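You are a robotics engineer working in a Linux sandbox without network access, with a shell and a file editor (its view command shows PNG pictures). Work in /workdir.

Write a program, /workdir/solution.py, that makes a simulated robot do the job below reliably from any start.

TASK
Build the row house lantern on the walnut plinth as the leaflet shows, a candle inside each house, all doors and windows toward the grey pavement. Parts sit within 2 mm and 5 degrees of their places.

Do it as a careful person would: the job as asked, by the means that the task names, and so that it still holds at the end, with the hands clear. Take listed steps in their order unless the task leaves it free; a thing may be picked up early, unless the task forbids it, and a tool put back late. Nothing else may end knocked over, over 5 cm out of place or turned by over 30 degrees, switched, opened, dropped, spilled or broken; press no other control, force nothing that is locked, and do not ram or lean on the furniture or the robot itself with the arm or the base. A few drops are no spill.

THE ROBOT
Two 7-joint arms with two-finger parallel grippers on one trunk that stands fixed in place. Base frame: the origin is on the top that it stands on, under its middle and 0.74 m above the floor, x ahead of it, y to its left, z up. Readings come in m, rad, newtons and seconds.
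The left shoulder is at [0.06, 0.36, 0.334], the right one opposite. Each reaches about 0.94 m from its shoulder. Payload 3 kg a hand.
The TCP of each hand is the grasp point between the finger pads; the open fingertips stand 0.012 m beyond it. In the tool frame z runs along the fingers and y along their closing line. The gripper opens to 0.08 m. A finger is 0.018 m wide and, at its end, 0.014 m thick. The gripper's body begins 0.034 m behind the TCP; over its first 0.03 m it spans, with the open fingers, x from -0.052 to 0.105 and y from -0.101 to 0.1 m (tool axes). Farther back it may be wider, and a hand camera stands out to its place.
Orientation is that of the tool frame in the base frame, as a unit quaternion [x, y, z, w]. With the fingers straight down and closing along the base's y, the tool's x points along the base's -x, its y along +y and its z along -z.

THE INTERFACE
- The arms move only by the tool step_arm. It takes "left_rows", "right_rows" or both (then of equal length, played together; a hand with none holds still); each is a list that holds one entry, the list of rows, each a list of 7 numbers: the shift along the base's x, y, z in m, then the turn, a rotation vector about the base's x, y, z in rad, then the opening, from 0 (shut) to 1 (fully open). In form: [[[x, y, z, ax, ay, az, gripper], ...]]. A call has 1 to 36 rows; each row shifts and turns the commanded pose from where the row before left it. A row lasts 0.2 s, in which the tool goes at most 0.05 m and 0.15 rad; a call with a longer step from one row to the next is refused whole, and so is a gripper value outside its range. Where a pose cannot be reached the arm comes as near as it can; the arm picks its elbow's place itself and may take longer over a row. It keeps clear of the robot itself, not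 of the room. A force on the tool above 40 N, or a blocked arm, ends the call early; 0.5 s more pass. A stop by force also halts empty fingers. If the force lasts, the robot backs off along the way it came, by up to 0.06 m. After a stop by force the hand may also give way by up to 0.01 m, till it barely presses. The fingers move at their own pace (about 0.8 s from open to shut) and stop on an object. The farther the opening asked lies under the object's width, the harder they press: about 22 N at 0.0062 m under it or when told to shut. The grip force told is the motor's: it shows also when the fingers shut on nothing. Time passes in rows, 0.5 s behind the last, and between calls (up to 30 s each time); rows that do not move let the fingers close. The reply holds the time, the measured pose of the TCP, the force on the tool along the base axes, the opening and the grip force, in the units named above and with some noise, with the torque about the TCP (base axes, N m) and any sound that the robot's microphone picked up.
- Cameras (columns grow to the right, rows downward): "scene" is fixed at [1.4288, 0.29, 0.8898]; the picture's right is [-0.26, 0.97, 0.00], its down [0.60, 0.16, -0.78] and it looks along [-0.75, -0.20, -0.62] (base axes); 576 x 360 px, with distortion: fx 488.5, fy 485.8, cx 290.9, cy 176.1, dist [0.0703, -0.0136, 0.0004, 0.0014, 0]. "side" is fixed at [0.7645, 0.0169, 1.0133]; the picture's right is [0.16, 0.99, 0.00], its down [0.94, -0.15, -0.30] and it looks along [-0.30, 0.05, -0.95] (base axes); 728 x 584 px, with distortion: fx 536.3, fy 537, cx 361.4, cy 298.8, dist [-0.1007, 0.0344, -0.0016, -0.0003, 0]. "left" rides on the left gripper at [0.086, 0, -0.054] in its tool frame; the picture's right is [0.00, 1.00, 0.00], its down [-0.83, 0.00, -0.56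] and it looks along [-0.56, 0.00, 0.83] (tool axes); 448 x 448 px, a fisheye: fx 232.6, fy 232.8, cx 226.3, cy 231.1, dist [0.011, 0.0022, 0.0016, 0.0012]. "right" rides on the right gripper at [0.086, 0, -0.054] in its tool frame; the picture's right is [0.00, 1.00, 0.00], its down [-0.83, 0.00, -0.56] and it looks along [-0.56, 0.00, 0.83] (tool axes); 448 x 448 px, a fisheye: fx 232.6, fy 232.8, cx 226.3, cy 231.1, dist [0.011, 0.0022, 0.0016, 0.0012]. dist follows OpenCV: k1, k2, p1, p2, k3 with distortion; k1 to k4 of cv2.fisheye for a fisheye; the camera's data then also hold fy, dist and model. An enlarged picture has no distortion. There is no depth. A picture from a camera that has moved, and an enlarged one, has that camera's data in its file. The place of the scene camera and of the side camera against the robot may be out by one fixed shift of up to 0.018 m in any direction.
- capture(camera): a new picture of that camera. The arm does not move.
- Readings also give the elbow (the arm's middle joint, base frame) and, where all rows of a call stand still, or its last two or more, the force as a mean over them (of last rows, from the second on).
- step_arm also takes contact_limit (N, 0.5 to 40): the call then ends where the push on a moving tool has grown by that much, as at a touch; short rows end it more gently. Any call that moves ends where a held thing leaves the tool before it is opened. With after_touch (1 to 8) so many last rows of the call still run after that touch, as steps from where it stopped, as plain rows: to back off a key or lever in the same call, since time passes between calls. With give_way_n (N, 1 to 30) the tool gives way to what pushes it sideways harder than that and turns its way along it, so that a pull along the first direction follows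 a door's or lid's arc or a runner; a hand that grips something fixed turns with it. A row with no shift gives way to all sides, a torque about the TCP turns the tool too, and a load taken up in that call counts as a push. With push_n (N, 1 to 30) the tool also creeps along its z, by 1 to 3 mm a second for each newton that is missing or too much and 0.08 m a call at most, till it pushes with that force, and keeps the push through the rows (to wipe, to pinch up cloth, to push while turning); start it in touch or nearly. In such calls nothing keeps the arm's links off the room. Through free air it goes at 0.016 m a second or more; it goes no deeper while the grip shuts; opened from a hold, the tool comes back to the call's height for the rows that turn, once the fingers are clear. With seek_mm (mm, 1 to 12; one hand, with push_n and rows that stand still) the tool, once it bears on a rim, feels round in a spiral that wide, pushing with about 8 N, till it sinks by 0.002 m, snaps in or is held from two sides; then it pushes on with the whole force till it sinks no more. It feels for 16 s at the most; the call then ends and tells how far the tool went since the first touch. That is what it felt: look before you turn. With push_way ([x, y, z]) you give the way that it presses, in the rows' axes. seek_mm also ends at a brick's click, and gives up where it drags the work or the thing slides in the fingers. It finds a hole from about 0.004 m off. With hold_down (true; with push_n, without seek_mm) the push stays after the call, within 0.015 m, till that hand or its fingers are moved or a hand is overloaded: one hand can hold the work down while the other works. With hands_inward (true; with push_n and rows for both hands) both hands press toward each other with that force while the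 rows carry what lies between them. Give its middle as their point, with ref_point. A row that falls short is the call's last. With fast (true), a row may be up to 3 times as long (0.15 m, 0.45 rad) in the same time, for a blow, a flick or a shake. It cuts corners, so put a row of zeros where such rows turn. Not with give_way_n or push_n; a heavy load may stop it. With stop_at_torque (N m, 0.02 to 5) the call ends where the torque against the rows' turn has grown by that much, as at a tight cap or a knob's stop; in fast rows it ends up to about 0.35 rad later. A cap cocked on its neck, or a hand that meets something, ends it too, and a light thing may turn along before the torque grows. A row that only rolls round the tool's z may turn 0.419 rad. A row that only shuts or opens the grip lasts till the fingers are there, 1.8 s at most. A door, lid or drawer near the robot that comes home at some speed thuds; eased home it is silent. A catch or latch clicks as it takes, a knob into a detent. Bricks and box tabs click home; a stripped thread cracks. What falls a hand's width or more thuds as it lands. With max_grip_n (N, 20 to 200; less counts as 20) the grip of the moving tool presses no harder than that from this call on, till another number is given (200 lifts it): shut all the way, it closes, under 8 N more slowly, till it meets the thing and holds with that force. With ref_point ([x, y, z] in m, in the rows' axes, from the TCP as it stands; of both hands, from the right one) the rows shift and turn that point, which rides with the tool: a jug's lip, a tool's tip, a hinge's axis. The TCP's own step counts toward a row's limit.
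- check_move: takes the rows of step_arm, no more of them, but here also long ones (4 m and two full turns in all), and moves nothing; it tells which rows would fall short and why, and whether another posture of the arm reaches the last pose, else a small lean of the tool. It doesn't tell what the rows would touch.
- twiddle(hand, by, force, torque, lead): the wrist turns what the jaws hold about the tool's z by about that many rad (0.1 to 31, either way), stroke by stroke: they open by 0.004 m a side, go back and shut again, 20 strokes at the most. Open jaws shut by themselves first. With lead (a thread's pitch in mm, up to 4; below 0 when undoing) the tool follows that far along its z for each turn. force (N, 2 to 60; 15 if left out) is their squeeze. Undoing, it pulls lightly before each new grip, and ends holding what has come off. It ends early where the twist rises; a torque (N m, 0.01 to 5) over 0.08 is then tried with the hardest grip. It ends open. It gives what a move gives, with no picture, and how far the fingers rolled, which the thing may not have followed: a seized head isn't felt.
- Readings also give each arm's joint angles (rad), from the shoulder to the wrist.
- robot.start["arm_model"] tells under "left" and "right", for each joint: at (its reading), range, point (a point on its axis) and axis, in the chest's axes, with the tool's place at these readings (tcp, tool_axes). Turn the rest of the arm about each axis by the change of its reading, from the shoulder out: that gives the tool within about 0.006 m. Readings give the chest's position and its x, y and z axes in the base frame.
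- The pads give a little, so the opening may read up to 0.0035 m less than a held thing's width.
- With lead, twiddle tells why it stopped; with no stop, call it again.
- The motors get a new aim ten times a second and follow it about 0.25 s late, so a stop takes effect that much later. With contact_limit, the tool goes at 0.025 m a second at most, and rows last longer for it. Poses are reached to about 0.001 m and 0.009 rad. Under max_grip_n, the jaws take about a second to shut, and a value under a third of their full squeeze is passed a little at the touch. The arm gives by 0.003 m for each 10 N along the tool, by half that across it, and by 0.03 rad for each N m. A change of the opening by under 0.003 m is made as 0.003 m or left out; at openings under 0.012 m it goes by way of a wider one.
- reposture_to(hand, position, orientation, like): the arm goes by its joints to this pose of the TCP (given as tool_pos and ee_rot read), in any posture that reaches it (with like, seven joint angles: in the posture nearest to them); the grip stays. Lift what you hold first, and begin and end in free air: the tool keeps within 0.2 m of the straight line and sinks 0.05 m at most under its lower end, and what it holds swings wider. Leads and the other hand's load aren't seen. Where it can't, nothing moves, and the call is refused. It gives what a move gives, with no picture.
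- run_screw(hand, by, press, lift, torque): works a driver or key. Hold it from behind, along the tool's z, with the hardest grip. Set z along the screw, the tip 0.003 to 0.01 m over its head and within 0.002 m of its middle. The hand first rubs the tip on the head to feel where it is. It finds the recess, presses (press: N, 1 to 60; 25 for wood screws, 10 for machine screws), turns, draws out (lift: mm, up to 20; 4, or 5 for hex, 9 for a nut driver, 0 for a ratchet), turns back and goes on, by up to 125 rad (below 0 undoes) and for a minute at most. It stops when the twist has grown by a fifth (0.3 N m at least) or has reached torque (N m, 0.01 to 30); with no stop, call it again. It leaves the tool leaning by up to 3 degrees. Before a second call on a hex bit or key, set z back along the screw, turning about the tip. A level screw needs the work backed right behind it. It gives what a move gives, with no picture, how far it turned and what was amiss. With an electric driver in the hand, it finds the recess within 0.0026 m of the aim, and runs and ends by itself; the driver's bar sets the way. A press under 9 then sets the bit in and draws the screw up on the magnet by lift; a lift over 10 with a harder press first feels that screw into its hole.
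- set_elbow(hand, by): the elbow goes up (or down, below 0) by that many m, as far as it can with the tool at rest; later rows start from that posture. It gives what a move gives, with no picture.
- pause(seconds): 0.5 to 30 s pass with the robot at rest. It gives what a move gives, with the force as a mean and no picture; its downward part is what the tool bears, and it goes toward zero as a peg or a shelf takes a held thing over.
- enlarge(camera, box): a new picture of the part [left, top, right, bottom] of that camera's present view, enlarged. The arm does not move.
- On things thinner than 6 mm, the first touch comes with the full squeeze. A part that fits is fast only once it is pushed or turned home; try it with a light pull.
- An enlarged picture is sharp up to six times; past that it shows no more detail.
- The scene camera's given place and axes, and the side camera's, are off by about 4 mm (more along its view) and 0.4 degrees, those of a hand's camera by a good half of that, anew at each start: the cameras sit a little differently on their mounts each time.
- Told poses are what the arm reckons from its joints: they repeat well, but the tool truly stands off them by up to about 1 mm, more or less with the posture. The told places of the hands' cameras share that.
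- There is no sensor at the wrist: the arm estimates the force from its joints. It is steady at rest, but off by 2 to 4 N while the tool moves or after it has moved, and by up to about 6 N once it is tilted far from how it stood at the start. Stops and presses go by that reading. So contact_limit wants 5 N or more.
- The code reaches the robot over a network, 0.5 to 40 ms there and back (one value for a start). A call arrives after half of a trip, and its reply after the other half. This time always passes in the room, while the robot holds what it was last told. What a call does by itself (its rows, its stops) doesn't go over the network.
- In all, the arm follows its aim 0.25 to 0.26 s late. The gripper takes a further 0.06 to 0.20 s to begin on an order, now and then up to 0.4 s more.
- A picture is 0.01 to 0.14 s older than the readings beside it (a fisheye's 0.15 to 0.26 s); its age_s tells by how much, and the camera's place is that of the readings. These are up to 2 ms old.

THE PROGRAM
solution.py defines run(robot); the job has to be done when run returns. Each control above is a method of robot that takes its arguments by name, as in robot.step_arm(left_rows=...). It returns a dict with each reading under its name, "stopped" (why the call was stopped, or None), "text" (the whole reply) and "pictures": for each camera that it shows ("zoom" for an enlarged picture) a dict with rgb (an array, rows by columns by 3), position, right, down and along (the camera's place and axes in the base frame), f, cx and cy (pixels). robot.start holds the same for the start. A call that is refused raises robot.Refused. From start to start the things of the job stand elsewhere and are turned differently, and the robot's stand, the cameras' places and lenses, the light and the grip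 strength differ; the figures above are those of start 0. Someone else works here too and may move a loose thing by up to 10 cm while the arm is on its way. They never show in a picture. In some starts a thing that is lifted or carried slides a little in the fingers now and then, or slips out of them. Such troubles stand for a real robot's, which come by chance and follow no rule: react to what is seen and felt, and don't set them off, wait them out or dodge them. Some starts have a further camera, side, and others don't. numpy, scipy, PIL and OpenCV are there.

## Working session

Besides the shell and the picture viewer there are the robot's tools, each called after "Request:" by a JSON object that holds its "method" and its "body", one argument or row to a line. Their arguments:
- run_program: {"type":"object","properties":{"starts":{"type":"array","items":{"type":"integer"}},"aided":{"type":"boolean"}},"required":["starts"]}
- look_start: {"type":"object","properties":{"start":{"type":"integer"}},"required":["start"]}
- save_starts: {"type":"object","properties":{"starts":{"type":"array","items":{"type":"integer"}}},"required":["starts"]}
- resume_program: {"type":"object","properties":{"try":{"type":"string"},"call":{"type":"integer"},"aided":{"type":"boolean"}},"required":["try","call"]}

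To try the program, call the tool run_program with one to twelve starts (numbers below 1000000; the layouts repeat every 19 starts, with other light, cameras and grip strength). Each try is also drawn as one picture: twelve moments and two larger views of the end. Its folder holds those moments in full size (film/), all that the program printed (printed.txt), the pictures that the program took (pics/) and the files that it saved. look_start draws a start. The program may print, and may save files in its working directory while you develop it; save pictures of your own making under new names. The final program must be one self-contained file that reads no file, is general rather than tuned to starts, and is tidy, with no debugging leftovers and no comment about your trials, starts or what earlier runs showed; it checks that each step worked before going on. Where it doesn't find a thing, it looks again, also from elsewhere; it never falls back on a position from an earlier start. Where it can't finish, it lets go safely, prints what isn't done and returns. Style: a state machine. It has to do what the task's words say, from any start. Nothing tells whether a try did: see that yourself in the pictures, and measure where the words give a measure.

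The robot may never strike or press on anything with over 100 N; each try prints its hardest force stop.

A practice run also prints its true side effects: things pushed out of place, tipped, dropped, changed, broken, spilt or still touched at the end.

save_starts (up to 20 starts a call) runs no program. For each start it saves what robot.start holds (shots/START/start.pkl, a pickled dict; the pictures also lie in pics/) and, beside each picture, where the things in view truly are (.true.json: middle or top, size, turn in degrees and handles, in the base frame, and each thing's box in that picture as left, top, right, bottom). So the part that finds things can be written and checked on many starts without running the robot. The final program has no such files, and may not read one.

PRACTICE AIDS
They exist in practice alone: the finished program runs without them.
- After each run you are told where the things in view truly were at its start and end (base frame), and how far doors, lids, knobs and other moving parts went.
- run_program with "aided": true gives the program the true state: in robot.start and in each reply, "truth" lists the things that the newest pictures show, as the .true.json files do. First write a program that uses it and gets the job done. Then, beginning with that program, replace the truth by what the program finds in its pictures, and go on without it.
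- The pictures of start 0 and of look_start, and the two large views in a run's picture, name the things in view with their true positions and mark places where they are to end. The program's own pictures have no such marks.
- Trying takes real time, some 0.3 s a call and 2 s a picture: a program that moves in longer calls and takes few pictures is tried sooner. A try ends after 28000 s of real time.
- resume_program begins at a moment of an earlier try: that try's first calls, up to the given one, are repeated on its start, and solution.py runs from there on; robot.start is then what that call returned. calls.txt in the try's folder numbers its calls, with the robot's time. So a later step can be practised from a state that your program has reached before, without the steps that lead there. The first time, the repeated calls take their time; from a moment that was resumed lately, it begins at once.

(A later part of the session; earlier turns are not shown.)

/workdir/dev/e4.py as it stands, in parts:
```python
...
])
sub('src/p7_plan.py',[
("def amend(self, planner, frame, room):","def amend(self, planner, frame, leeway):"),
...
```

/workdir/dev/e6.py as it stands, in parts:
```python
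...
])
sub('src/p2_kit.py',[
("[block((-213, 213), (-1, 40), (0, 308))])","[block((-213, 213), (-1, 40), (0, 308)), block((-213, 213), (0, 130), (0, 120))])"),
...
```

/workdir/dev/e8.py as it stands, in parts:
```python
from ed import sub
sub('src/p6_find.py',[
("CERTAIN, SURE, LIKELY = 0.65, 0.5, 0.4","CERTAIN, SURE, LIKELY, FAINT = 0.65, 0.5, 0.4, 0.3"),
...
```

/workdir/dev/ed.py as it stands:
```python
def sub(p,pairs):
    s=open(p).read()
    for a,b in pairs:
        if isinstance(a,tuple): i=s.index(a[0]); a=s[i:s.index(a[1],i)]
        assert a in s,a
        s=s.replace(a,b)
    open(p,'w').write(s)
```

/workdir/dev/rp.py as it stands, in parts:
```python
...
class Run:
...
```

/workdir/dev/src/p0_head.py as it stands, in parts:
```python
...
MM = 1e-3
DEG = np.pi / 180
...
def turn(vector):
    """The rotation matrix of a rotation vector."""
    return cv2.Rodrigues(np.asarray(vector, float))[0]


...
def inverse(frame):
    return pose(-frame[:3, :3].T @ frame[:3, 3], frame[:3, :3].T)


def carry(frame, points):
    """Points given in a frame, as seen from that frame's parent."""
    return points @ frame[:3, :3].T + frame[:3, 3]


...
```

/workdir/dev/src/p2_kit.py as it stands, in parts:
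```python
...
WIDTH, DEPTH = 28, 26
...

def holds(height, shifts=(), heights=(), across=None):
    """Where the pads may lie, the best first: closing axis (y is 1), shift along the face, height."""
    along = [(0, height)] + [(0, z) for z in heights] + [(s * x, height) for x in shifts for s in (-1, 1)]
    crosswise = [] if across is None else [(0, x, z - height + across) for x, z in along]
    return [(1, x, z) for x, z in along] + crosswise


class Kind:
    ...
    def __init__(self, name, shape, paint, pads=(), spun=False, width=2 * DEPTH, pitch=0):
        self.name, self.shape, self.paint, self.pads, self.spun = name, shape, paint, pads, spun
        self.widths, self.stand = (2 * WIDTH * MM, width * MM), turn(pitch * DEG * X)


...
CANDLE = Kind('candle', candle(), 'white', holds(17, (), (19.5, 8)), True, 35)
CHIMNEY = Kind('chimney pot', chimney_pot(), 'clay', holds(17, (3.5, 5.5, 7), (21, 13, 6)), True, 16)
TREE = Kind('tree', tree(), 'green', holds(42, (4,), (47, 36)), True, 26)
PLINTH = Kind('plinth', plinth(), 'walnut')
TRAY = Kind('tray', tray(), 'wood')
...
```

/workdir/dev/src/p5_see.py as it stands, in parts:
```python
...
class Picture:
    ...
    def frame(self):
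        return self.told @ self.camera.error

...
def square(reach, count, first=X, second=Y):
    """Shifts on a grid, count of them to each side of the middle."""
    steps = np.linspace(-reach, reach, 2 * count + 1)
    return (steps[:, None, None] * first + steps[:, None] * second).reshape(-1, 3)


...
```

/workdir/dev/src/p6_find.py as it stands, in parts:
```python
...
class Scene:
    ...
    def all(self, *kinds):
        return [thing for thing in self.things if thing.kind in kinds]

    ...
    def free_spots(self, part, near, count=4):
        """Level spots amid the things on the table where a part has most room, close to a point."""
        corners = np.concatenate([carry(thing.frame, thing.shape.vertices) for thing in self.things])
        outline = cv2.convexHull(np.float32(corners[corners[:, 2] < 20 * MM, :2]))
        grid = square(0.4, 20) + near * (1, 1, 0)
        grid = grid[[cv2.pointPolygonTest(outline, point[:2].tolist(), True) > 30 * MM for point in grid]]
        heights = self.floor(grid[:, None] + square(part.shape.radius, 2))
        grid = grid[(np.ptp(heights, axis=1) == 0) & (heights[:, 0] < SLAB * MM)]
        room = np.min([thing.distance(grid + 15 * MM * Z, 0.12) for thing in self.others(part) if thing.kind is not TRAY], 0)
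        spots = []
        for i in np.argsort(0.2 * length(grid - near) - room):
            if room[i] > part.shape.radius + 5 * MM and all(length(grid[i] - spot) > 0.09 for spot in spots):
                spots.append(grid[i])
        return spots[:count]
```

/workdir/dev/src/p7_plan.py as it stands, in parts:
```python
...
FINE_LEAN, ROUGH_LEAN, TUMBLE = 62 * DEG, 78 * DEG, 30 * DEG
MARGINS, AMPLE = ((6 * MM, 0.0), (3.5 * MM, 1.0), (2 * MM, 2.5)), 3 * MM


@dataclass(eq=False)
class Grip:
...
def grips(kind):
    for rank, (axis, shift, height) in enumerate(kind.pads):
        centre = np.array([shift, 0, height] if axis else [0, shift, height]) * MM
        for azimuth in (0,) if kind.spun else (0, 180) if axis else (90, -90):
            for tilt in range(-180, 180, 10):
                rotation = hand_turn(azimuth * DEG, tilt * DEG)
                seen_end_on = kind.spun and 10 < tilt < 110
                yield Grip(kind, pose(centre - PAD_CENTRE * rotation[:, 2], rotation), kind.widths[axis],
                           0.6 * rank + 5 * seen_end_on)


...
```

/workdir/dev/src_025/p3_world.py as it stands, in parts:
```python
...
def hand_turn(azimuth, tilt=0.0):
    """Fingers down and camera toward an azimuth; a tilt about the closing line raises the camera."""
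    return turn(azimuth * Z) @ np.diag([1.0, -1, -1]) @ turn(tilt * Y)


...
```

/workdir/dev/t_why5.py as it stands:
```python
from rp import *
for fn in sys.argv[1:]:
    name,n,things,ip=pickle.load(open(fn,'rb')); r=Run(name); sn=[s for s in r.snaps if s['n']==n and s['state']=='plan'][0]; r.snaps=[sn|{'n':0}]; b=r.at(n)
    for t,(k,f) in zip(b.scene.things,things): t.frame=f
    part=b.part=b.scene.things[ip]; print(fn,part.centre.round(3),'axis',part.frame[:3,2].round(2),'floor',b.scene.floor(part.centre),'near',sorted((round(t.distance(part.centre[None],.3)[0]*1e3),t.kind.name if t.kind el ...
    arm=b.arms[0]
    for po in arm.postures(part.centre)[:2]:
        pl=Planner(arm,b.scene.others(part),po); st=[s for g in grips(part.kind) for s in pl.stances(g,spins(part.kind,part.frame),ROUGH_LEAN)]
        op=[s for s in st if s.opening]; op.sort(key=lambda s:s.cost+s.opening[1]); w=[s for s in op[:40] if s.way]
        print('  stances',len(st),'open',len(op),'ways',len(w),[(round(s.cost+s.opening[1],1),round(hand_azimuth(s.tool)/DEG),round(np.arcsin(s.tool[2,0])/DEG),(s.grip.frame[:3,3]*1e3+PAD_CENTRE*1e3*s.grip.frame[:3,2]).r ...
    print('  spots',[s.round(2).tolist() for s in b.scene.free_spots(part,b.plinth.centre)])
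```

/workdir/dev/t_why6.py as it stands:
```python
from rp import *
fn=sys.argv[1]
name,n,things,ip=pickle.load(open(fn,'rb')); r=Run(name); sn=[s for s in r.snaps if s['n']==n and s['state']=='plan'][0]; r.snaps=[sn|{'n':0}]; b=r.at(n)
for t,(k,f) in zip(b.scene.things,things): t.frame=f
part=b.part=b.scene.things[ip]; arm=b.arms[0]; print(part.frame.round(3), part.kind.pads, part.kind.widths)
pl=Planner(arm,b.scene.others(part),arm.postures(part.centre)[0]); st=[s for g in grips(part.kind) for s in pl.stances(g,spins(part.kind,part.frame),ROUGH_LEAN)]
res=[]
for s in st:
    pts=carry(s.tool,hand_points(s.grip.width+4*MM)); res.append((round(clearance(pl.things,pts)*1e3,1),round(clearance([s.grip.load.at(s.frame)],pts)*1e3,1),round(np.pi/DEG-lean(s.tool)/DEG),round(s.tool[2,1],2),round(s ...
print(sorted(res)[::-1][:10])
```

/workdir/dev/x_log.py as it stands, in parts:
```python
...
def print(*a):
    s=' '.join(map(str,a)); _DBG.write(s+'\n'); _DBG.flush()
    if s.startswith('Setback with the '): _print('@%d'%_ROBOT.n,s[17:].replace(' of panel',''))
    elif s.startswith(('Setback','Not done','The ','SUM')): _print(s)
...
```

```bash
cd /workdir/dev; cp -r src src_028; python3 - <<'E'
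from ed import sub
sub('src/p2_kit.py',[
('''    """Where the pads may lie, the best first: closing axis (y is 1), shift along the face, height."""''',
 '''    """Where the pads may lie, the best first: closing axis (x, y, z are 0, 1, 2), shift along the face, height."""'''),
('''        self.widths, self.stand = (2 * WIDTH * MM, width * MM), turn(pitch * DEG * X)''',
 '''        self.widths, self.stand = (2 * WIDTH * MM, width * MM, 2 * shape.half[2]), turn(pitch * DEG * X)'''),
('''def holds(height, shifts=(), heights=(), across=None):''','''def holds(height, shifts=(), heights=(), across=None, endwise=None):'''),
('''    return [(1, x, z) for x, z in along] + crosswise''','''    ends = [] if endwise is None else [(2, s * 5.5, endwise) for s in (-1, 1)]
    return [(1, x, z) for x, z in along] + crosswise + ends'''),
("holds(17, (3.5, 5.5, 7), (21, 13, 6))","holds(17, (3.5, 5.5, 7), (21, 13, 6), endwise=11)"),
("holds(42, (4,), (47, 36))","holds(42, (4,), (47, 36), endwise=32)"),
])
sub('src/p7_plan.py',[
('''        for azimuth in (0,) if kind.spun else (0, 180) if axis else (90, -90):
            for tilt in range(-180, 180, 10):
                rotation = hand_turn(azimuth * DEG, tilt * DEG)
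                seen_end_on = kind.spun and 10 < tilt < 110
''','''        for squaring in SQUARINGS[axis][:1 if kind.spun and axis == 1 else 2]:
            for tilt in range(-180, 180, 10):
                rotation = turn(squaring * DEG) @ hand_turn(0, tilt * DEG)
                seen_end_on = kind.spun and (axis == 2 or 10 < tilt < 110)
'''),
('''MARGINS, AMPLE = ((6 * MM, 0.0), (3.5 * MM, 1.0), (2 * MM, 2.5)), 3 * MM
''','''MARGINS, AMPLE = ((6 * MM, 0.0), (3.5 * MM, 1.0), (2 * MM, 2.5)), 3 * MM
# For each axis of a part, the turns that bring the closing line of the fingers onto it.
SQUARINGS = ((90 * Z, -90 * Z), (0 * Z, 180 * Z), (90 * X, -90 * X))
''')])
sub('src/p6_find.py',[("square(part.shape.radius, 2))","square(max(part.shape.radius, 45 * MM), 2))")])
E
sed -i "s/seen_end_on = kind.spun and (axis == 2 or 10 < tilt < 110)/awkward = kind.spun and (axis == 2 or 10 < tilt < 110)/; s/5 \* seen_end_on/5 * awkward/" src/p7_plan.py; sed -n 20,34p src/p7_plan.py
export OMP_NUM_THREADS=1; python3 -c "
from rp import *
print(CHIMNEY.widths,TREE.widths)"
(ONLY=chim timeout 550 python3 t_chain.py 1 026_start58 026_start59 026_start62 026_start64 026_start65 026_start66 026_start67 > /tmp/s1.txt 2>&1 & ONLY=chim timeout 550 python3 t_chain.py 2 027_start68 027_start69 027_start70 027_start71 027_start73 028_start110 > /tmp/s2.txt 2>&1; wait); cat /tmp/s1.txt /tmp/s2.txt
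```

```text
def grips(kind):
    for rank, (axis, shift, height) in enumerate(kind.pads):
        centre = np.array([shift, 0, height] if axis else [0, shift, height]) * MM
        for squaring in SQUARINGS[axis][:1 if kind.spun and axis == 1 else 2]:
            for tilt in range(-180, 180, 10):
                rotation = turn(squaring * DEG) @ hand_turn(0, tilt * DEG)
                awkward = kind.spun and (axis == 2 or 10 < tilt < 110)
                yield Grip(kind, pose(centre - PAD_CENTRE * rotation[:, 2], rotation), kind.widths[axis],
                           0.6 * rank + 5 * awkward)


def spins(kind, frame):
    """The poses in which a part is just as it is in this one."""
(0.056, 0.016, np.float64(0.022)) (0.056, 0.026000000000000002, np.float64(0.064))
58 chimney pot Y 87 [0.64 0.31] l28^ lF 12s
58 chimney pot Y 180 [0.62 0.32] l90^ l28^ lF 24s
59 chimney pot Y 180 [0.58 0.3 ] l90^ lF 8s
59 chimney pot Y 87 [0.64 0.34] lF 1s
62 chimney pot Y 87 [0.5  0.28] NONE 38s
62 chimney pot Y 87 [0.53 0.39] l87 lF 13s
64 chimney pot Y 180 [0.74 0.17] l*0 l90^ l28^ lF 62s
64 chimney pot Y 180 [0.76 0.13] l180 l90^ l28 lF 34s
65 chimney pot Y 87 [0.59 0.37] lF 7s
65 chimney pot Y 87 [0.56 0.41] lF 1s
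66 chimney pot Y 87 [0.71 0.25] lF 3s
66 chimney pot Y 180 [0.7  0.24] l90^ lF 8s
67 chimney pot Y 87 [0.54 0.3 ] l14 lF 6s
67 chimney pot Y 87 [0.62 0.24] lF 1s
68 chimney pot Y 87 [0.45 0.32] lF 1s
68 chimney pot Y 180 [0.67 0.33] l90^ lF 8s
69 chimney pot Y 180 [0.46 0.32] l90^ l87 lF 45s
69 chimney pot Y 180 [0.7  0.27] l90^ l87 lF 43s
70 chimney pot Y 180 [0.54 0.27] l90^ l28^ lF 38s
70 chimney pot Y 87 [0.63 0.19] lF 1s
71 chimney pot Y 87 [0.59 0.36] l*0 l28^ lF 55s
71 chimney pot Y 180 [0.76 0.2 ] l180 l90^ l28^ lF 58s
73 chimney pot Y 87 [0.55 0.26] l28^ lF 17s
73 chimney pot Y 180 [0.62 0.32] l90^ lF 7s
10 chimney pot Y 87 [0.64 0.18] l*0 lF 31s
10 chimney pot Y 87 [0.49 0.35] l14 lF 5s
```

```bash
cd /workdir/dev; python3 t_why5.py /tmp/none_62_13.pkl; cat >> t_why6.py <<'E'
for t in b.scene.all(TRAY): print(carry(inverse(t.frame),part.centre).round(3),(t.frame[:3,:3].T@part.frame[:3,2]).round(2))
E
python3 t_why6.py /tmp/none_62_13.pkl | tail -2
```

```text
/tmp/none_62_13.pkl [0.501 0.284 0.013] axis [-0.38 -0.92  0.05] floor 0.005 near [(8, 'tray'), (110, 'chimney pot'), (111, 'leaflet'), (164, 'tree')]
  stances 1582 open 24 ways 22 [(np.float64(9.5), -23, 6, [-5.5, 11.0]), (np.float64(9.8), -23, 6, [5.5, 11.0]), (np.float64(10.0), 157, -6, [-5.5, 11.0]), (np.float64(10.3), 157, -6, [5.5, 11.0])]
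  stances 1582 open 24 ways 24 [(np.float64(9.5), -23, 6, [-5.5, 11.0]), (np.float64(9.8), -23, 6, [5.5, 11.0]), (np.float64(10.0), 157, -6, [-5.5, 11.0]), (np.float64(10.3), 157, -6, [5.5, 11.0])]
  spots [[0.26, -0.14, 0.0], [0.54, 0.24, 0.0], [0.58, 0.02, 0.0], [0.16, -0.12, 0.0]]
[-0.045  0.097  0.013] [-0.92 -0.38  0.05]
[0.532 0.057 0.013] [-0.95 -0.32  0.05]
```

```bash
cd /workdir/dev; sed -i "s/(2, s \* 5.5, endwise)/(2, s * 7, endwise)/" src/p2_kit.py; export OMP_NUM_THREADS=1
(ONLY=chim timeout 550 python3 t_chain.py 1 026_start58 026_start59 026_start62 > /tmp/s1.txt 2>&1 & ONLY=tree timeout 550 python3 t_chain.py 2 027_start68 027_start69 027_start70 027_start71 027_start73 028_start110 > /tmp/s2.txt 2>&1; wait); cat /tmp/s1.txt /tmp/s2.txt; python3 build.py src/p*.py x_log.py
```

```text
58 chimney pot Y 87 [0.64 0.31] l28^ lF 12s
58 chimney pot Y 180 [0.62 0.32] l90^ l28^ lF 25s
59 chimney pot Y 180 [0.58 0.3 ] l90^ lF 9s
59 chimney pot Y 87 [0.64 0.34] lF 1s
62 chimney pot Y 87 [0.5  0.28] l87 lF 27s
62 chimney pot Y 87 [0.53 0.39] l87 lF 12s
68 tree Y 88 [0.69 0.1 ] lF 1s
68 tree Y 88 [0.72 0.23] l9 lF 7s
69 tree Y 88 [0.71 0.09] lF 1s
69 tree Y 88 [0.62 0.35] lF 1s
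70 tree Y 88 [0.59 0.23] l0 lF 5s
70 tree Y 88 [0.67 0.24] lF 5s
71 tree Y 88 [0.6  0.28] lF 1s
71 tree Y 88 [0.56 0.32] lF 7s
73 tree Y 88 [0.57 0.36] l9 lF 25s
73 tree Y 88 [ 0.22 -0.11] lF 1s
10 tree Y 88 [0.61 0.32] lF 12s
10 tree Y 88 [0.61 0.32] lF 1s
```

Request:
{"method": "run_program", "body": {
  "starts": [91,148,167,74,75,76,77],
  "aided": true
}}

```text
start 91: the program ran to its end; ended at 1153 s after 906 calls; force stops 1, the hardest at 40 N; side effects: none; picture: runs/029_start91/film.png
truly, at the start (base frame, m): walnut plinth middle [0.412, -0.005, 0.013], turned -76.0 degrees; battery candle middle [0.486, 0.245, 0.021], turned 43.0 degrees; red ground floor piece middle [0.247, -0.219, 0.029], turned 45.0 degrees; red upper floor piece middle [0.306, -0.161, 0.026], turned 44.0 degrees; gable roof piece middle [0.599, 0.132, 0.023], turned 46.0 degrees; battery candle middle [0.653, 0.269, 0.021], turned -169.0 degrees; teal ground floor piece middle [0.153, -0.222, 0.029], turned 47.0 degrees; teal upper floor piece middle [0.193, -0.047, 0.026], turned 42.0 degrees; teal upper floor piece middle [0.134, -0.106, 0.026], turned 47.0 degrees; flat roof piece middle [0.25, -0.104, 0.017], turned 44.0 degrees; chimney pot middle [0.653, 0.186, 0.016], turned 88.0 degrees; battery candle middle [0.716, 0.222, 0.021], turned -46.0 degrees; yellow ground floor piece middle [0.191, -0.163, 0.029], turned 45.0 degrees; yellow upper floor piece middle [0.542, 0.189, 0.026], turned 47.0 degrees; mansard roof piece middle [0.076, -0.165, 0.023], turned 45.0 degrees; chimney pot middle [0.479, 0.338, 0.007], turned 43.0 degrees
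truly, at the end (base frame, m): walnut plinth middle [0.413, -0.005, 0.013], turned -76.0 degrees; battery candle middle [0.404, 0.052, 0.032], turned 19.0 degrees; red ground floor piece middle [0.403, 0.053, 0.04], turned -76.0 degrees; red upper floor piece middle [0.404, 0.053, 0.079], turned -76.0 degrees; gable roof piece middle [0.403, 0.053, 0.112], turned -77.0 degrees; battery candle middle [0.417, -0.004, 0.032], turned 156.0 degrees; teal ground floor piece middle [0.418, -0.004, 0.04], turned -76.0 degrees; teal upper floor piece middle [0.418, -0.004, 0.079], turned -76.0 degrees; teal upper floor piece middle [0.418, -0.004, 0.115], turned -76.0 degrees; flat roof piece middle [0.418, -0.004, 0.142], turned -76.0 degrees; chimney pot middle [0.442, -0.051, 0.132], turned 53.0 degrees; battery candle middle [0.431, -0.06, 0.032], turned 134.0 degrees; yellow ground floor piece middle [0.431, -0.061, 0.04], turned -77.0 degrees; yellow upper floor piece middle [0.432, -0.061, 0.079], turned -77.0 degrees; mansard roof piece middle [0.432, -0.061, 0.112], turned -77.0 degrees; chimney pot middle [0.431, -0.013, 0.155], turned -100.0 degrees
@713 chimney pot 7: a part is set aside
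The lantern is built.
SUM calls 906 t 1153 real 1290 maxcpu 42 rss 413 worst 1.4 0.1 tree

start 148: the program ran to its end; ended at 1114 s after 873 calls; force stops 0; side effects: none; picture: runs/029_start148/film.png
truly, at the start (base frame, m): walnut plinth middle [0.412, -0.005, 0.013], turned -76.0 degrees; battery candle middle [0.486, 0.245, 0.021], turned 43.0 degrees; red ground floor piece middle [0.247, -0.219, 0.029], turned 45.0 degrees; red upper floor piece middle [0.306, -0.161, 0.026], turned 44.0 degrees; gable roof piece middle [0.599, 0.132, 0.023], turned 46.0 degrees; battery candle middle [0.653, 0.269, 0.021], turned -169.0 degrees; teal ground floor piece middle [0.153, -0.222, 0.029], turned 47.0 degrees; teal upper floor piece middle [0.193, -0.047, 0.026], turned 42.0 degrees; teal upper floor piece middle [0.134, -0.106, 0.026], turned 47.0 degrees; flat roof piece middle [0.25, -0.104, 0.017], turned 44.0 degrees; chimney pot middle [0.653, 0.186, 0.016], turned 88.0 degrees; battery candle middle [0.716, 0.222, 0.021], turned -46.0 degrees; yellow ground floor piece middle [0.191, -0.163, 0.029], turned 45.0 degrees; yellow upper floor piece middle [0.542, 0.189, 0.026], turned 47.0 degrees; mansard roof piece middle [0.076, -0.165, 0.023], turned 45.0 degrees; chimney pot middle [0.479, 0.338, 0.007], turned 43.0 degrees
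truly, at the end (base frame, m): walnut plinth middle [0.413, -0.005, 0.013], turned -76.0 degrees; battery candle middle [0.404, 0.052, 0.032], turned 20.0 degrees; red ground floor piece middle [0.404, 0.053, 0.04], turned -76.0 degrees; red upper floor piece middle [0.404, 0.053, 0.079], turned -76.0 degrees; gable roof piece middle [0.404, 0.053, 0.112], turned -76.0 degrees; battery candle middle [0.418, -0.004, 0.032], turned 156.0 degrees; teal ground floor piece middle [0.417, -0.003, 0.04], turned -76.0 degrees; teal upper floor piece middle [0.418, -0.004, 0.079], turned -76.0 degrees; teal upper floor piece middle [0.418, -0.004, 0.115], turned -76.0 degrees; flat roof piece middle [0.418, -0.004, 0.142], turned -77.0 degrees; chimney pot middle [0.442, -0.05, 0.132], turned 54.0 degrees; battery candle middle [0.432, -0.06, 0.032], turned 134.0 degrees; yellow ground floor piece middle [0.432, -0.06, 0.04], turned -76.0 degrees; yellow upper floor piece middle [0.432, -0.061, 0.079], turned -76.0 degrees; mansard roof piece middle [0.432, -0.061, 0.112], turned -76.0 degrees; chimney pot middle [0.43, -0.013, 0.155], turned 144.0 degrees
@687 chimney pot 7: a part is set aside
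The lantern is built.
SUM calls 873 t 1114 real 1240 maxcpu 26 rss 402 worst 1.4 -0.7 tree

start 167: the program ran to its end; ended at 1081 s after 868 calls; force stops 0; side effects: none; picture: runs/029_start167/film.png
truly, at the start (base frame, m): walnut plinth middle [0.412, -0.005, 0.013], turned -76.0 degrees; battery candle middle [0.486, 0.245, 0.021], turned 43.0 degrees; red ground floor piece middle [0.247, -0.219, 0.029], turned 45.0 degrees; red upper floor piece middle [0.306, -0.161, 0.026], turned 44.0 degrees; gable roof piece middle [0.599, 0.132, 0.023], turned 46.0 degrees; battery candle middle [0.653, 0.269, 0.021], turned -169.0 degrees; teal ground floor piece middle [0.153, -0.222, 0.029], turned 46.0 degrees; teal upper floor piece middle [0.193, -0.047, 0.026], turned 42.0 degrees; teal upper floor piece middle [0.134, -0.106, 0.026], turned 47.0 degrees; flat roof piece middle [0.25, -0.104, 0.017], turned 44.0 degrees; chimney pot middle [0.653, 0.186, 0.016], turned 88.0 degrees; battery candle middle [0.716, 0.222, 0.021], turned -46.0 degrees; yellow ground floor piece middle [0.191, -0.163, 0.029], turned 45.0 degrees; yellow upper floor piece middle [0.542, 0.189, 0.026], turned 47.0 degrees; mansard roof piece middle [0.076, -0.165, 0.023], turned 45.0 degrees; chimney pot middle [0.479, 0.338, 0.007], turned 43.0 degrees
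truly, at the end (base frame, m): walnut plinth middle [0.413, -0.005, 0.013], turned -76.0 degrees; battery candle middle [0.404, 0.052, 0.032], turned 19.0 degrees; red ground floor piece middle [0.403, 0.052, 0.04], turned -76.0 degrees; red upper floor piece middle [0.404, 0.053, 0.079], turned -76.0 degrees; gable roof piece middle [0.404, 0.053, 0.112], turned -76.0 degrees; battery candle middle [0.418, -0.004, 0.032], turned 155.0 degrees; teal ground floor piece middle [0.417, -0.004, 0.04], turned -76.0 degrees; teal upper floor piece middle [0.417, -0.004, 0.079], turned -76.0 degrees; teal upper floor piece middle [0.417, -0.004, 0.115], turned -76.0 degrees; flat roof piece middle [0.417, -0.003, 0.142], turned -77.0 degrees; chimney pot middle [0.441, -0.049, 0.132], turned 52.0 degrees; battery candle middle [0.431, -0.061, 0.032], turned 135.0 degrees; yellow ground floor piece middle [0.431, -0.06, 0.04], turned -76.0 degrees; yellow upper floor piece middle [0.431, -0.061, 0.079], turned -76.0 degrees; mansard roof piece middle [0.431, -0.061, 0.112], turned -76.0 degrees; chimney pot middle [0.43, -0.013, 0.155], turned -100.0 degrees
@685 chimney pot 7: a part is set aside
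The lantern is built.
SUM calls 868 t 1082 real 1216 maxcpu 26 rss 401 worst 1.0 -0.7 tree

start 74: the program ran to its end; ended at 1122 s after 933 calls; force stops 0; side effects: none; picture: runs/029_start74/film.png
truly, at the start (base frame, m): walnut plinth middle [0.428, 0.048, 0.013], turned -49.0 degrees; battery candle middle [0.486, 0.245, 0.021], turned 43.0 degrees; red ground floor piece middle [0.206, -0.269, 0.029], turned -138.0 degrees; red upper floor piece middle [0.306, -0.161, 0.026], turned 44.0 degrees; gable roof piece middle [0.599, 0.132, 0.023], turned 46.0 degrees; battery candle middle [0.709, 0.131, 0.016], turned 116.0 degrees; teal ground floor piece middle [0.132, -0.221, 0.029], turned 42.0 degrees; teal upper floor piece middle [0.193, -0.047, 0.026], turned 42.0 degrees; teal upper floor piece middle [0.134, -0.106, 0.026], turned 47.0 degrees; flat roof piece middle [0.25, -0.104, 0.017], turned 44.0 degrees; chimney pot middle [0.709, 0.209, 0.016], turned -53.0 degrees; battery candle middle [0.525, 0.373, 0.016], turned 134.0 degrees; yellow ground floor piece middle [0.191, -0.163, 0.029], turned 45.0 degrees; yellow upper floor piece middle [0.542, 0.189, 0.026], turned 47.0 degrees; mansard roof piece middle [0.076, -0.165, 0.023], turned 45.0 degrees; chimney pot middle [0.629, 0.312, 0.016], turned -34.0 degrees
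truly, at the end (base frame, m): walnut plinth middle [0.429, 0.048, 0.013], turned -49.0 degrees; battery candle middle [0.394, 0.095, 0.032], turned 19.0 degrees; red ground floor piece middle [0.394, 0.095, 0.04], turned -48.0 degrees; red upper floor piece middle [0.394, 0.095, 0.079], turned -48.0 degrees; gable roof piece middle [0.394, 0.095, 0.112], turned -48.0 degrees; battery candle middle [0.433, 0.052, 0.032], turned 103.0 degrees; teal ground floor piece middle [0.433, 0.051, 0.04], turned -49.0 degrees; teal upper floor piece middle [0.433, 0.052, 0.079], turned -49.0 degrees; teal upper floor piece middle [0.433, 0.052, 0.115], turned -49.0 degrees; flat roof piece middle [0.433, 0.051, 0.142], turned -49.0 degrees; chimney pot middle [0.475, 0.021, 0.132], turned -125.0 degrees; battery candle middle [0.471, 0.008, 0.032], turned -33.0 degrees; yellow ground floor piece middle [0.471, 0.008, 0.04], turned -48.0 degrees; yellow upper floor piece middle [0.472, 0.008, 0.079], turned -49.0 degrees; mansard roof piece middle [0.471, 0.007, 0.112], turned -49.0 degrees; chimney pot middle [0.448, 0.049, 0.155], turned -45.0 degrees
@695 tree 8: there is no way down
@695 tree 8: there is no way to carry it
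@706 tree 8: a part is set aside
@848 gable roof 6: it is 1.6 mm and 0.5 degrees off
The lantern is built.
SUM calls 933 t 1122 real 1275 maxcpu 28 rss 413 worst 1.1 -0.5 tree

start 75: the program ran to its end; ended at 1286 s after 1008 calls; force stops 0; side effects: none; picture: runs/029_start75/film.png
truly, at the start (base frame, m): walnut plinth middle [0.422, 0.018, 0.013], turned -15.0 degrees; battery candle middle [0.486, 0.245, 0.021], turned 43.0 degrees; red ground floor piece middle [0.231, -0.21, 0.029], turned 44.0 degrees; red upper floor piece middle [0.292, -0.153, 0.026], turned 43.0 degrees; gable roof piece middle [0.599, 0.132, 0.023], turned 46.0 degrees; battery candle middle [0.587, 0.237, 0.021], turned -80.0 degrees; teal ground floor piece middle [0.258, -0.327, 0.024], turned 46.0 degrees; teal upper floor piece middle [0.181, -0.037, 0.026], turned 41.0 degrees; teal upper floor piece middle [0.121, -0.094, 0.026], turned 46.0 degrees; flat roof piece middle [0.237, -0.095, 0.017], turned 42.0 degrees; chimney pot middle [0.526, 0.399, 0.011], turned -124.0 degrees; battery candle middle [0.453, 0.336, 0.016], turned 95.0 degrees; yellow ground floor piece middle [0.176, -0.152, 0.029], turned 43.0 degrees; yellow upper floor piece middle [0.542, 0.189, 0.026], turned 47.0 degrees; mansard roof piece middle [0.061, -0.151, 0.023], turned 43.0 degrees; chimney pot middle [0.558, 0.417, 0.011], turned 124.0 degrees
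truly, at the end (base frame, m): walnut plinth middle [0.422, 0.018, 0.013], turned -15.0 degrees; battery candle middle [0.366, 0.037, 0.032], turned 8.0 degrees; red ground floor piece middle [0.367, 0.038, 0.04], turned -15.0 degrees; red upper floor piece middle [0.366, 0.037, 0.079], turned -15.0 degrees; gable roof piece middle [0.367, 0.038, 0.112], turned -15.0 degrees; battery candle middle [0.423, 0.022, 0.032], turned -141.0 degrees; teal ground floor piece middle [0.423, 0.023, 0.04], turned -15.0 degrees; teal upper floor piece middle [0.423, 0.022, 0.079], turned -15.0 degrees; teal upper floor piece middle [0.423, 0.023, 0.115], turned -15.0 degrees; flat roof piece middle [0.423, 0.023, 0.142], turned -15.0 degrees; chimney pot middle [0.475, 0.022, 0.132], turned 165.0 degrees; battery candle middle [0.478, 0.008, 0.032], turned 83.0 degrees; yellow ground floor piece middle [0.479, 0.008, 0.04], turned -15.0 degrees; yellow upper floor piece middle [0.479, 0.007, 0.079], turned -15.0 degrees; mansard roof piece middle [0.479, 0.008, 0.112], turned -14.0 degrees; chimney pot middle [0.438, 0.029, 0.155], turned 124.0 degrees
@555 mansard roof 6: it does not go down
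@565 mansard roof 6: it does not go down
@575 mansard roof 6: it does not go down
@575 mansard roof 6: there is no way to carry it
@630 yellow upper floor 4: it is 1.4 mm and 0.0 degrees off
@937 tree 8: it does not go down
The lantern is built.
SUM calls 1008 t 1286 real 1476 maxcpu 61 rss 417 worst 0.8 0.1 chimney pot

start 76: the program ran to its end; ended at 1056 s after 815 calls; force stops 0; side effects: none; picture: runs/029_start76/film.png
truly, at the start (base frame, m): walnut plinth middle [0.474, -0.014, 0.013], turned 170.0 degrees; battery candle middle [0.521, 0.21, 0.021], turned 43.0 degrees; red ground floor piece middle [0.288, -0.226, 0.029], turned 53.0 degrees; red upper floor piece middle [0.337, -0.16, 0.026], turned 52.0 degrees; gable roof piece middle [0.634, 0.097, 0.023], turned 46.0 degrees; battery candle middle [0.488, 0.301, 0.016], turned -175.0 degrees; teal ground floor piece middle [0.174, -0.245, 0.029], turned 51.0 degrees; teal upper floor piece middle [0.209, -0.064, 0.026], turned 50.0 degrees; teal upper floor piece middle [0.16, -0.13, 0.026], turned 55.0 degrees; flat roof piece middle [0.273, -0.112, 0.017], turned 52.0 degrees; chimney pot middle [0.572, 0.218, 0.016], turned -72.0 degrees; battery candle middle [0.717, 0.259, 0.021], turned 103.0 degrees; yellow ground floor piece middle [0.224, -0.178, 0.029], turned 53.0 degrees; yellow upper floor piece middle [0.578, 0.153, 0.026], turned 47.0 degrees; mansard roof piece middle [0.11, -0.197, 0.023], turned 53.0 degrees; chimney pot middle [0.782, 0.168, 0.011], turned -162.0 degrees
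truly, at the end (base frame, m): walnut plinth middle [0.475, -0.014, 0.013], turned 170.0 degrees; battery candle middle [0.531, -0.028, 0.032], turned 19.0 degrees; red ground floor piece middle [0.531, -0.028, 0.04], turned 171.0 degrees; red upper floor piece middle [0.532, -0.028, 0.079], turned 171.0 degrees; gable roof piece middle [0.532, -0.029, 0.112], turned 171.0 degrees; battery candle middle [0.474, -0.019, 0.032], turned 149.0 degrees; teal ground floor piece middle [0.474, -0.019, 0.04], turned 170.0 degrees; teal upper floor piece middle [0.474, -0.019, 0.079], turned 170.0 degrees; teal upper floor piece middle [0.474, -0.019, 0.115], turned 170.0 degrees; flat roof piece middle [0.473, -0.019, 0.142], turned 170.0 degrees; chimney pot middle [0.422, -0.022, 0.132], turned -88.0 degrees; battery candle middle [0.417, -0.009, 0.032], turned 32.0 degrees; yellow ground floor piece middle [0.416, -0.01, 0.04], turned 170.0 degrees; yellow upper floor piece middle [0.417, -0.009, 0.079], turned 170.0 degrees; mansard roof piece middle [0.416, -0.009, 0.112], turned 171.0 degrees; chimney pot middle [0.459, -0.026, 0.155], turned 7.0 degrees
The lantern is built.
SUM calls 815 t 1056 real 1155 maxcpu 19 rss 399 worst 1.0 0.4 chimney pot

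start 77: the program ran to its end; ended at 1258 s after 1035 calls; force stops 0; side effects: none; picture: runs/029_start77/film.png
truly, at the start (base frame, m): walnut plinth middle [0.426, 0.013, 0.013], turned -95.0 degrees; battery candle middle [0.521, 0.21, 0.021], turned 43.0 degrees; red ground floor piece middle [0.283, -0.255, 0.029], turned 45.0 degrees; red upper floor piece middle [0.341, -0.196, 0.026], turned 44.0 degrees; gable roof piece middle [0.634, 0.097, 0.023], turned 46.0 degrees; battery candle middle [0.704, 0.187, 0.021], turned -172.0 degrees; teal ground floor piece middle [0.168, -0.257, 0.029], turned 42.0 degrees; teal upper floor piece middle [0.228, -0.083, 0.026], turned 42.0 degrees; teal upper floor piece middle [0.17, -0.141, 0.026], turned 47.0 degrees; flat roof piece middle [0.285, -0.139, 0.017], turned 44.0 degrees; chimney pot middle [0.643, 0.339, 0.016], turned -16.0 degrees; battery candle middle [0.734, 0.085, 0.016], turned -24.0 degrees; yellow ground floor piece middle [0.226, -0.198, 0.029], turned 45.0 degrees; yellow upper floor piece middle [0.578, 0.153, 0.026], turned 47.0 degrees; mansard roof piece middle [0.111, -0.2, 0.023], turned 45.0 degrees; chimney pot middle [0.679, 0.136, 0.016], turned 73.0 degrees
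truly, at the end (base frame, m): walnut plinth middle [0.426, 0.013, 0.013], turned -95.0 degrees; battery candle middle [0.436, 0.07, 0.032], turned 19.0 degrees; red ground floor piece middle [0.436, 0.07, 0.04], turned -95.0 degrees; red upper floor piece middle [0.436, 0.071, 0.079], turned -95.0 degrees; gable roof piece middle [0.436, 0.071, 0.112], turned -95.0 degrees; battery candle middle [0.427, -0.045, 0.032], turned 152.0 degrees; teal ground floor piece middle [0.431, 0.012, 0.04], turned -95.0 degrees; teal upper floor piece middle [0.431, 0.012, 0.079], turned -95.0 degrees; teal upper floor piece middle [0.431, 0.011, 0.115], turned -95.0 degrees; flat roof piece middle [0.431, 0.012, 0.142], turned -95.0 degrees; chimney pot middle [0.44, -0.001, 0.155], turned -136.0 degrees; battery candle middle [0.431, 0.012, 0.032], turned -41.0 degrees; yellow ground floor piece middle [0.426, -0.046, 0.04], turned -95.0 degrees; yellow upper floor piece middle [0.427, -0.046, 0.079], turned -95.0 degrees; mansard roof piece middle [0.427, -0.046, 0.112], turned -95.0 degrees; chimney pot middle [0.44, -0.039, 0.132], turned 25.0 degrees
@456 teal upper floor 5: stopped in row 5 (left hand): the held thing left the tool; the commanded pose is now the measured one
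@567 red upper floor 4: it is 1.2 mm and 0.0 degrees off
@632 gable roof 6: stopped in row 6 (left hand): the held thing left the tool; the commanded pose is now the measured one
The lantern is built.
SUM calls 1035 t 1258 real 1377 maxcpu 18 rss 434 worst 1.1 -0.5 tree
```

```bash
cd /workdir/runs; grep -n -i "stopped" 029_start91/debug.txt | grep -v -i "touch\|contact" | head; grep -n "force" 029_start91/calls.txt | head -5; cd ../dev; python3 - <<'E'
from rp import *
r=Run('029_start91')
for i,(n,kw,c,_) in enumerate(r.log):
    if isinstance(c,dict) and c.get('stopped'): print(i+1,n,[s['state'] for s in r.snaps if s['n']<=i][-1],[s['step'] for s in r.snaps if s['n']<=i][-1],c['stopped'][:100],c['left_contact_force'],c['left_tool_pos'])
E
```

```text
17:    stopped@113: in row 1 (left hand): the force on the tool passed its limit at 40 N (the readings
199:    stopped@712: in row 8 (left hand): the force on the tool changed by as much as was asked; the c
113 step_arm release 0 stopped in row 1 (left hand): the force on the tool passed its limit at 40 N (the readings are from  [0.6, -1.6, 0.5] [0.4049, 0.0517, 0.0399]
712 step_arm seat 14 stopped in row 8 (left hand): the force on the tool changed by as much as was asked; the commanded p [0.4, -2.1, 0.0] [0.2684, -0.1615, 0.0298]
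```

```bash
cd /workdir/runs; awk '/== the mansard/{f=1} f{print} /== the flat/{if(f)exit}' 029_start75/debug.txt | cut -c1-220 | head -70
```

```text
choose>INSPECT n528 t623 real707 cpu0 == the mansard roof of panel 6
    examine@532 mansard roof 1 e0.85 p0.75 s488 lean 0 err 0.4 -0.5 y0.5
plan>APPROACH n536 t639 real726 cpu6 left final=True az44 tilt-20 gap59 at [0.008 0.    0.025]
    refit@540 mansard roof e0.83 p0.87 s295 moved [ 0.9  1.  -0.4] err 1.3 0.5 y0.6
    feel -0.3 force [-1.4 -2.  -0.3]
grasp>TRANSPORT n545 t652 real736 cpu0 gap 51.5
    held@550 e0.71 p0.98 s351 moved [3.9 0.2 1.7] turn 28.2 err 4.9 -1.7 y0.2
    build@551 True err 1.2 -0.0 y0.2
    refit@551 yellow upper floor e0.74 p0.84 s822 moved [ 0.2 -0.3  0.5] err 2.0 -1.1 y0.3
    stopped@555: in row 5 (left hand): the force on the tool changed by as much as was asked; the c
    feel 7.8 force [-2.5 -0.1  3.8]
Setback with the mansard roof of panel 6: it does not go down
    held@560 e0.71 p0.94 s350 moved [ 0.2  0.1 -0.1] turn 0.6 err -5.6 0.6 y0.0
    build@561 True err 0.2 0.0 y0.2
    refit@561 yellow upper floor e0.72 p0.92 s663 moved [-0.2 -0.  -0.1] err 1.6 -0.7 y0.1
    stopped@565: in row 4 (left hand): the force on the tool changed by as much as was asked; the c
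    feel 11.1 force [ 0.5 -0.5  1.1]
Setback with the mansard roof of panel 6: it does not go down
    held@570 e0.71 p0.95 s351 moved [ 0.1  0.  -0.1] turn 0.1 err -4.7 0.7 y0.1
    build@571 True err 0.6 -0.1 y0.3
    refit@571 yellow upper floor e0.67 p0.91 s667 moved [ 0.1 -0.1  0.1] err 1.3 -0.9 y0.1
    stopped@575: in row 4 (left hand): the force on the tool changed by as much as was asked; the c
    feel 10.8 force [-2.7  0.   0.7]
Setback with the mansard roof of panel 6: it does not go down
Setback with the mansard roof of panel 6: there is no way to carry it
    stopped@580: in row 9 (left hand): the force on the tool changed by as much as was asked; the c
    feel 39.0 force [-1.8 -1.4  0.1]
survey>TAKE_STOCK n613 t713 real827 cpu1 20 things
take_stock>MEASURE n613 t713 real829 cpu2 21 things
    gauge@630 4 views cam [0.5 1.3 0.6] [ 0.23 -0.1   0.13] plinth e0.82 err 0.6 -0.8 y-0.0
    5(-0.8 0.4 z-0.3 y-0.1 e69) 6(0.1 0.4 z0.1 y0.4 e68) 7(0.2 -0.4 z0.6 y-0.2 e57) 8(-1.4 0.2 z0.4 y-0.0 e71) 9(-0.4 0.4 z0.5 y-0.2 e75) 10(0.1 0.4 z0.3 y0.2 e79)
Setback with the yellow upper floor of panel 4: it is 1.4 mm and 0.0 degrees off
plan>APPROACH n632 t740 real854 cpu0 left final=True az-15 tilt-10 gap64 at [0.005 0.    0.03 ]
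    refit@636 yellow upper floor e0.85 p0.89 s794 moved [ 1.  -0.3  0.8] err 1.1 -0.9 y0.2
    feel 0.3 force [-1.4  0.3  0.7]
grasp>TRANSPORT n641 t753 real863 cpu0 gap 52.1
    held@646 e0.71 p0.91 s605 moved [-0.   0.5 -0. ] turn 0.1 err 1.3 -1.3 y-0.2
    build@647 True err 1.7 -1.2 y0.1
    refit@647 yellow ground floor e0.87 p0.85 s886 moved [ 0.1 -0.1  0.2] err 2.0 -0.9 y0.1
    feel 0.2 force [-1.8  0.3  0. ]
    trim [ 0.1 -0.4  0.4]
    build@668 True err 1.5 -1.1 y0.1
choose>MEASURE n668 t779 real901 cpu0 == the yellow upper floor of panel 4
    gauge@684 4 views cam [-0.1  2.3 -0.5] [0.28 0.03 0.03] plinth e0.83 err 0.9 -0.9 y0.1
    5(-0.4 0.3 z-0.2 y0.3 e66) 6(-0.2 -0.4 z0.7 y0.3 e64) 7(-0.2 -0.3 z0.6 y0.0 e56) 8(-0.3 -0.2 z0.4 y0.1 e68) 9(-0.6 0.4 z0.6 y-0.2 e73) 10(0.2 0.3 z0.5 y0.0 e79)
choose>INSPECT n684 t801 real922 cpu0 == the flat roof of panel 6
```

```bash
cd /workdir/dev; cat vw.py; python3 - <<'E'
from rp import *
r=Run('029_start91')
for i in range(104,116):
    n,kw,c,_=r.log[i]
    rows=kw.get('left_rows')
    print(i+1,n,len(rows[0]) if rows else '',(np.sum(rows[0],0)[:3]*1e3).round(2) if rows else '',rows[0][-1][6] if rows else '',c.get('left_tool_pos'),c.get('left_contact_force'),c.get('left_finger_gap'),c.get('stopped'))
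E
sed -n 8,22p ../runs/029_start91/debug.txt | cut -c1-200; python3 vw.py 029_start75:550 029_start75:551 029_start75:560 029_start75:561
```

```text
"""vw.py [-r] RUN:CALL ... : zoom pictures, raw (-r) or with the model that the program had"""
from rp import *
ims=[]; runs={}; raw='-r' in sys.argv
for a in [a for a in sys.argv[1:] if a!='-r']:
    name,n=a.split(':'); r=runs.get(name) or Run(name); runs[name]=r; n=min(r.files,key=lambda k:abs(k-int(n)))
    b,p=r.pic(n); im=np.ascontiguousarray(draw(p,[] if raw else b.scene.things)); im=cv2.resize(im,(340,340),interpolation=cv2.INTER_AREA); cv2.putText(im,'%s:%d'%(name[-2:],n),(4,16),0,.6,(255,255,255),2); ims.append(im)
save('/tmp/a.png',grid(ims,4))
105 step_arm 1 [ 0.18 -0.34  0.  ] 0.0 [0.4041, 0.0519, 0.0407] [1.7, -1.4, 0.2] 0.0325 None
106 step_arm 1 [ 0.3  -0.22  0.  ] 0.0 [0.4052, 0.0516, 0.0405] [0.5, -1.2, 0.9] 0.0325 None
107 step_arm 1 [-0.36 -0.04  0.  ] 0.0 [0.4041, 0.0518, 0.0404] [0.5, -0.2, 0.6] 0.0325 None
108 step_arm 1 [ 0.3  -0.16  0.  ] 0.0 [0.4052, 0.0516, 0.0405] [0.4, -1.1, -0.4] 0.0325 None
109 step_arm 1 [-0.36 -0.04  0.  ] 0.0 [0.4045, 0.0521, 0.0404] [0.5, -1.2, -0.2] 0.0325 None
110 step_arm 1 [ 0.06 -0.34  0.  ] 0.0 [0.4047, 0.0507, 0.0403] [0.8, -1.2, -0.1] 0.0325 None
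111 step_arm 1 [-0.06  0.5   0.  ] 0.0 [0.4041, 0.0519, 0.0402] [1.1, -1.5, -0.3] 0.0325 None
112 step_arm 1 [ 0.3  -0.22  0.  ] 0.0 [0.405, 0.0517, 0.04] [1.0, -2.0, -0.2] 0.0325 None
113 step_arm 1 [0. 0. 0.] 0.5875 [0.4049, 0.0517, 0.0399] [0.6, -1.6, 0.5] 0.0466 stopped in row 1 (left hand): the force on the tool passed its limit at 40 N (the readings are from after the stop); the commanded pose is now the measured one
114 check_move 9 [ 41.44 -31.85 135.56] 0.5875 None None None None
115 step_arm 9 [ 41.44 -31.85 135.56] 0.5875 [0.4463, 0.0196, 0.1758] [-0.4, -1.5, -1.1] 0.047 None
116 pause    [0.4462, 0.0197, 0.176] [-0.1, -1.3, -0.7] 0.047 None
plan>APPROACH n83 t127 real181 cpu0 left final=True az-12 tilt-0 gap47 at [0.    0.    0.023]
    refit@87 candle e0.94 p0.74 s193 moved [ 0.4 -0.1  1. ] err 0.7 -0.6 y0.0
    feel -0.3 force [ 1.  -0.9 -0.3]
grasp>TRANSPORT n92 t137 real189 cpu0 gap 32.5
    held@97 e0.55 p0.70 s170 moved [0.  0.6 0.1] turn 0.2 err 0.2 -1.4 y0.0
    build@98 True err 1.2 -2.1 y-0.4
    refit@98 plinth e0.83 p0.83 s2234 moved [0. 0. 0.] err 1.2 -2.0 y-0.4
    feel 0.6 force [ 2.  -0.4  0.7]
    trim [0.4 0.2 0.4]
    stopped@113: in row 1 (left hand): the force on the tool passed its limit at 40 N (the readings
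    build@118 True err -0.4 -1.4 y-0.4
choose>INSPECT n118 t160 real217 cpu0 == the candle of panel 2
    examine@122 candle 1 e0.89 p0.91 s198 lean 0 err 0.2 -0.4 y0.0
plan>APPROACH n124 t164 real221 cpu0 left final=True az-12 tilt-0 gap47 at [0.   0.   0.02]
    refit@128 candle e0.95 p0.85 s198 moved [ 0.7 -0.2  1. ] err 0.8 -0.6 y0.0
```

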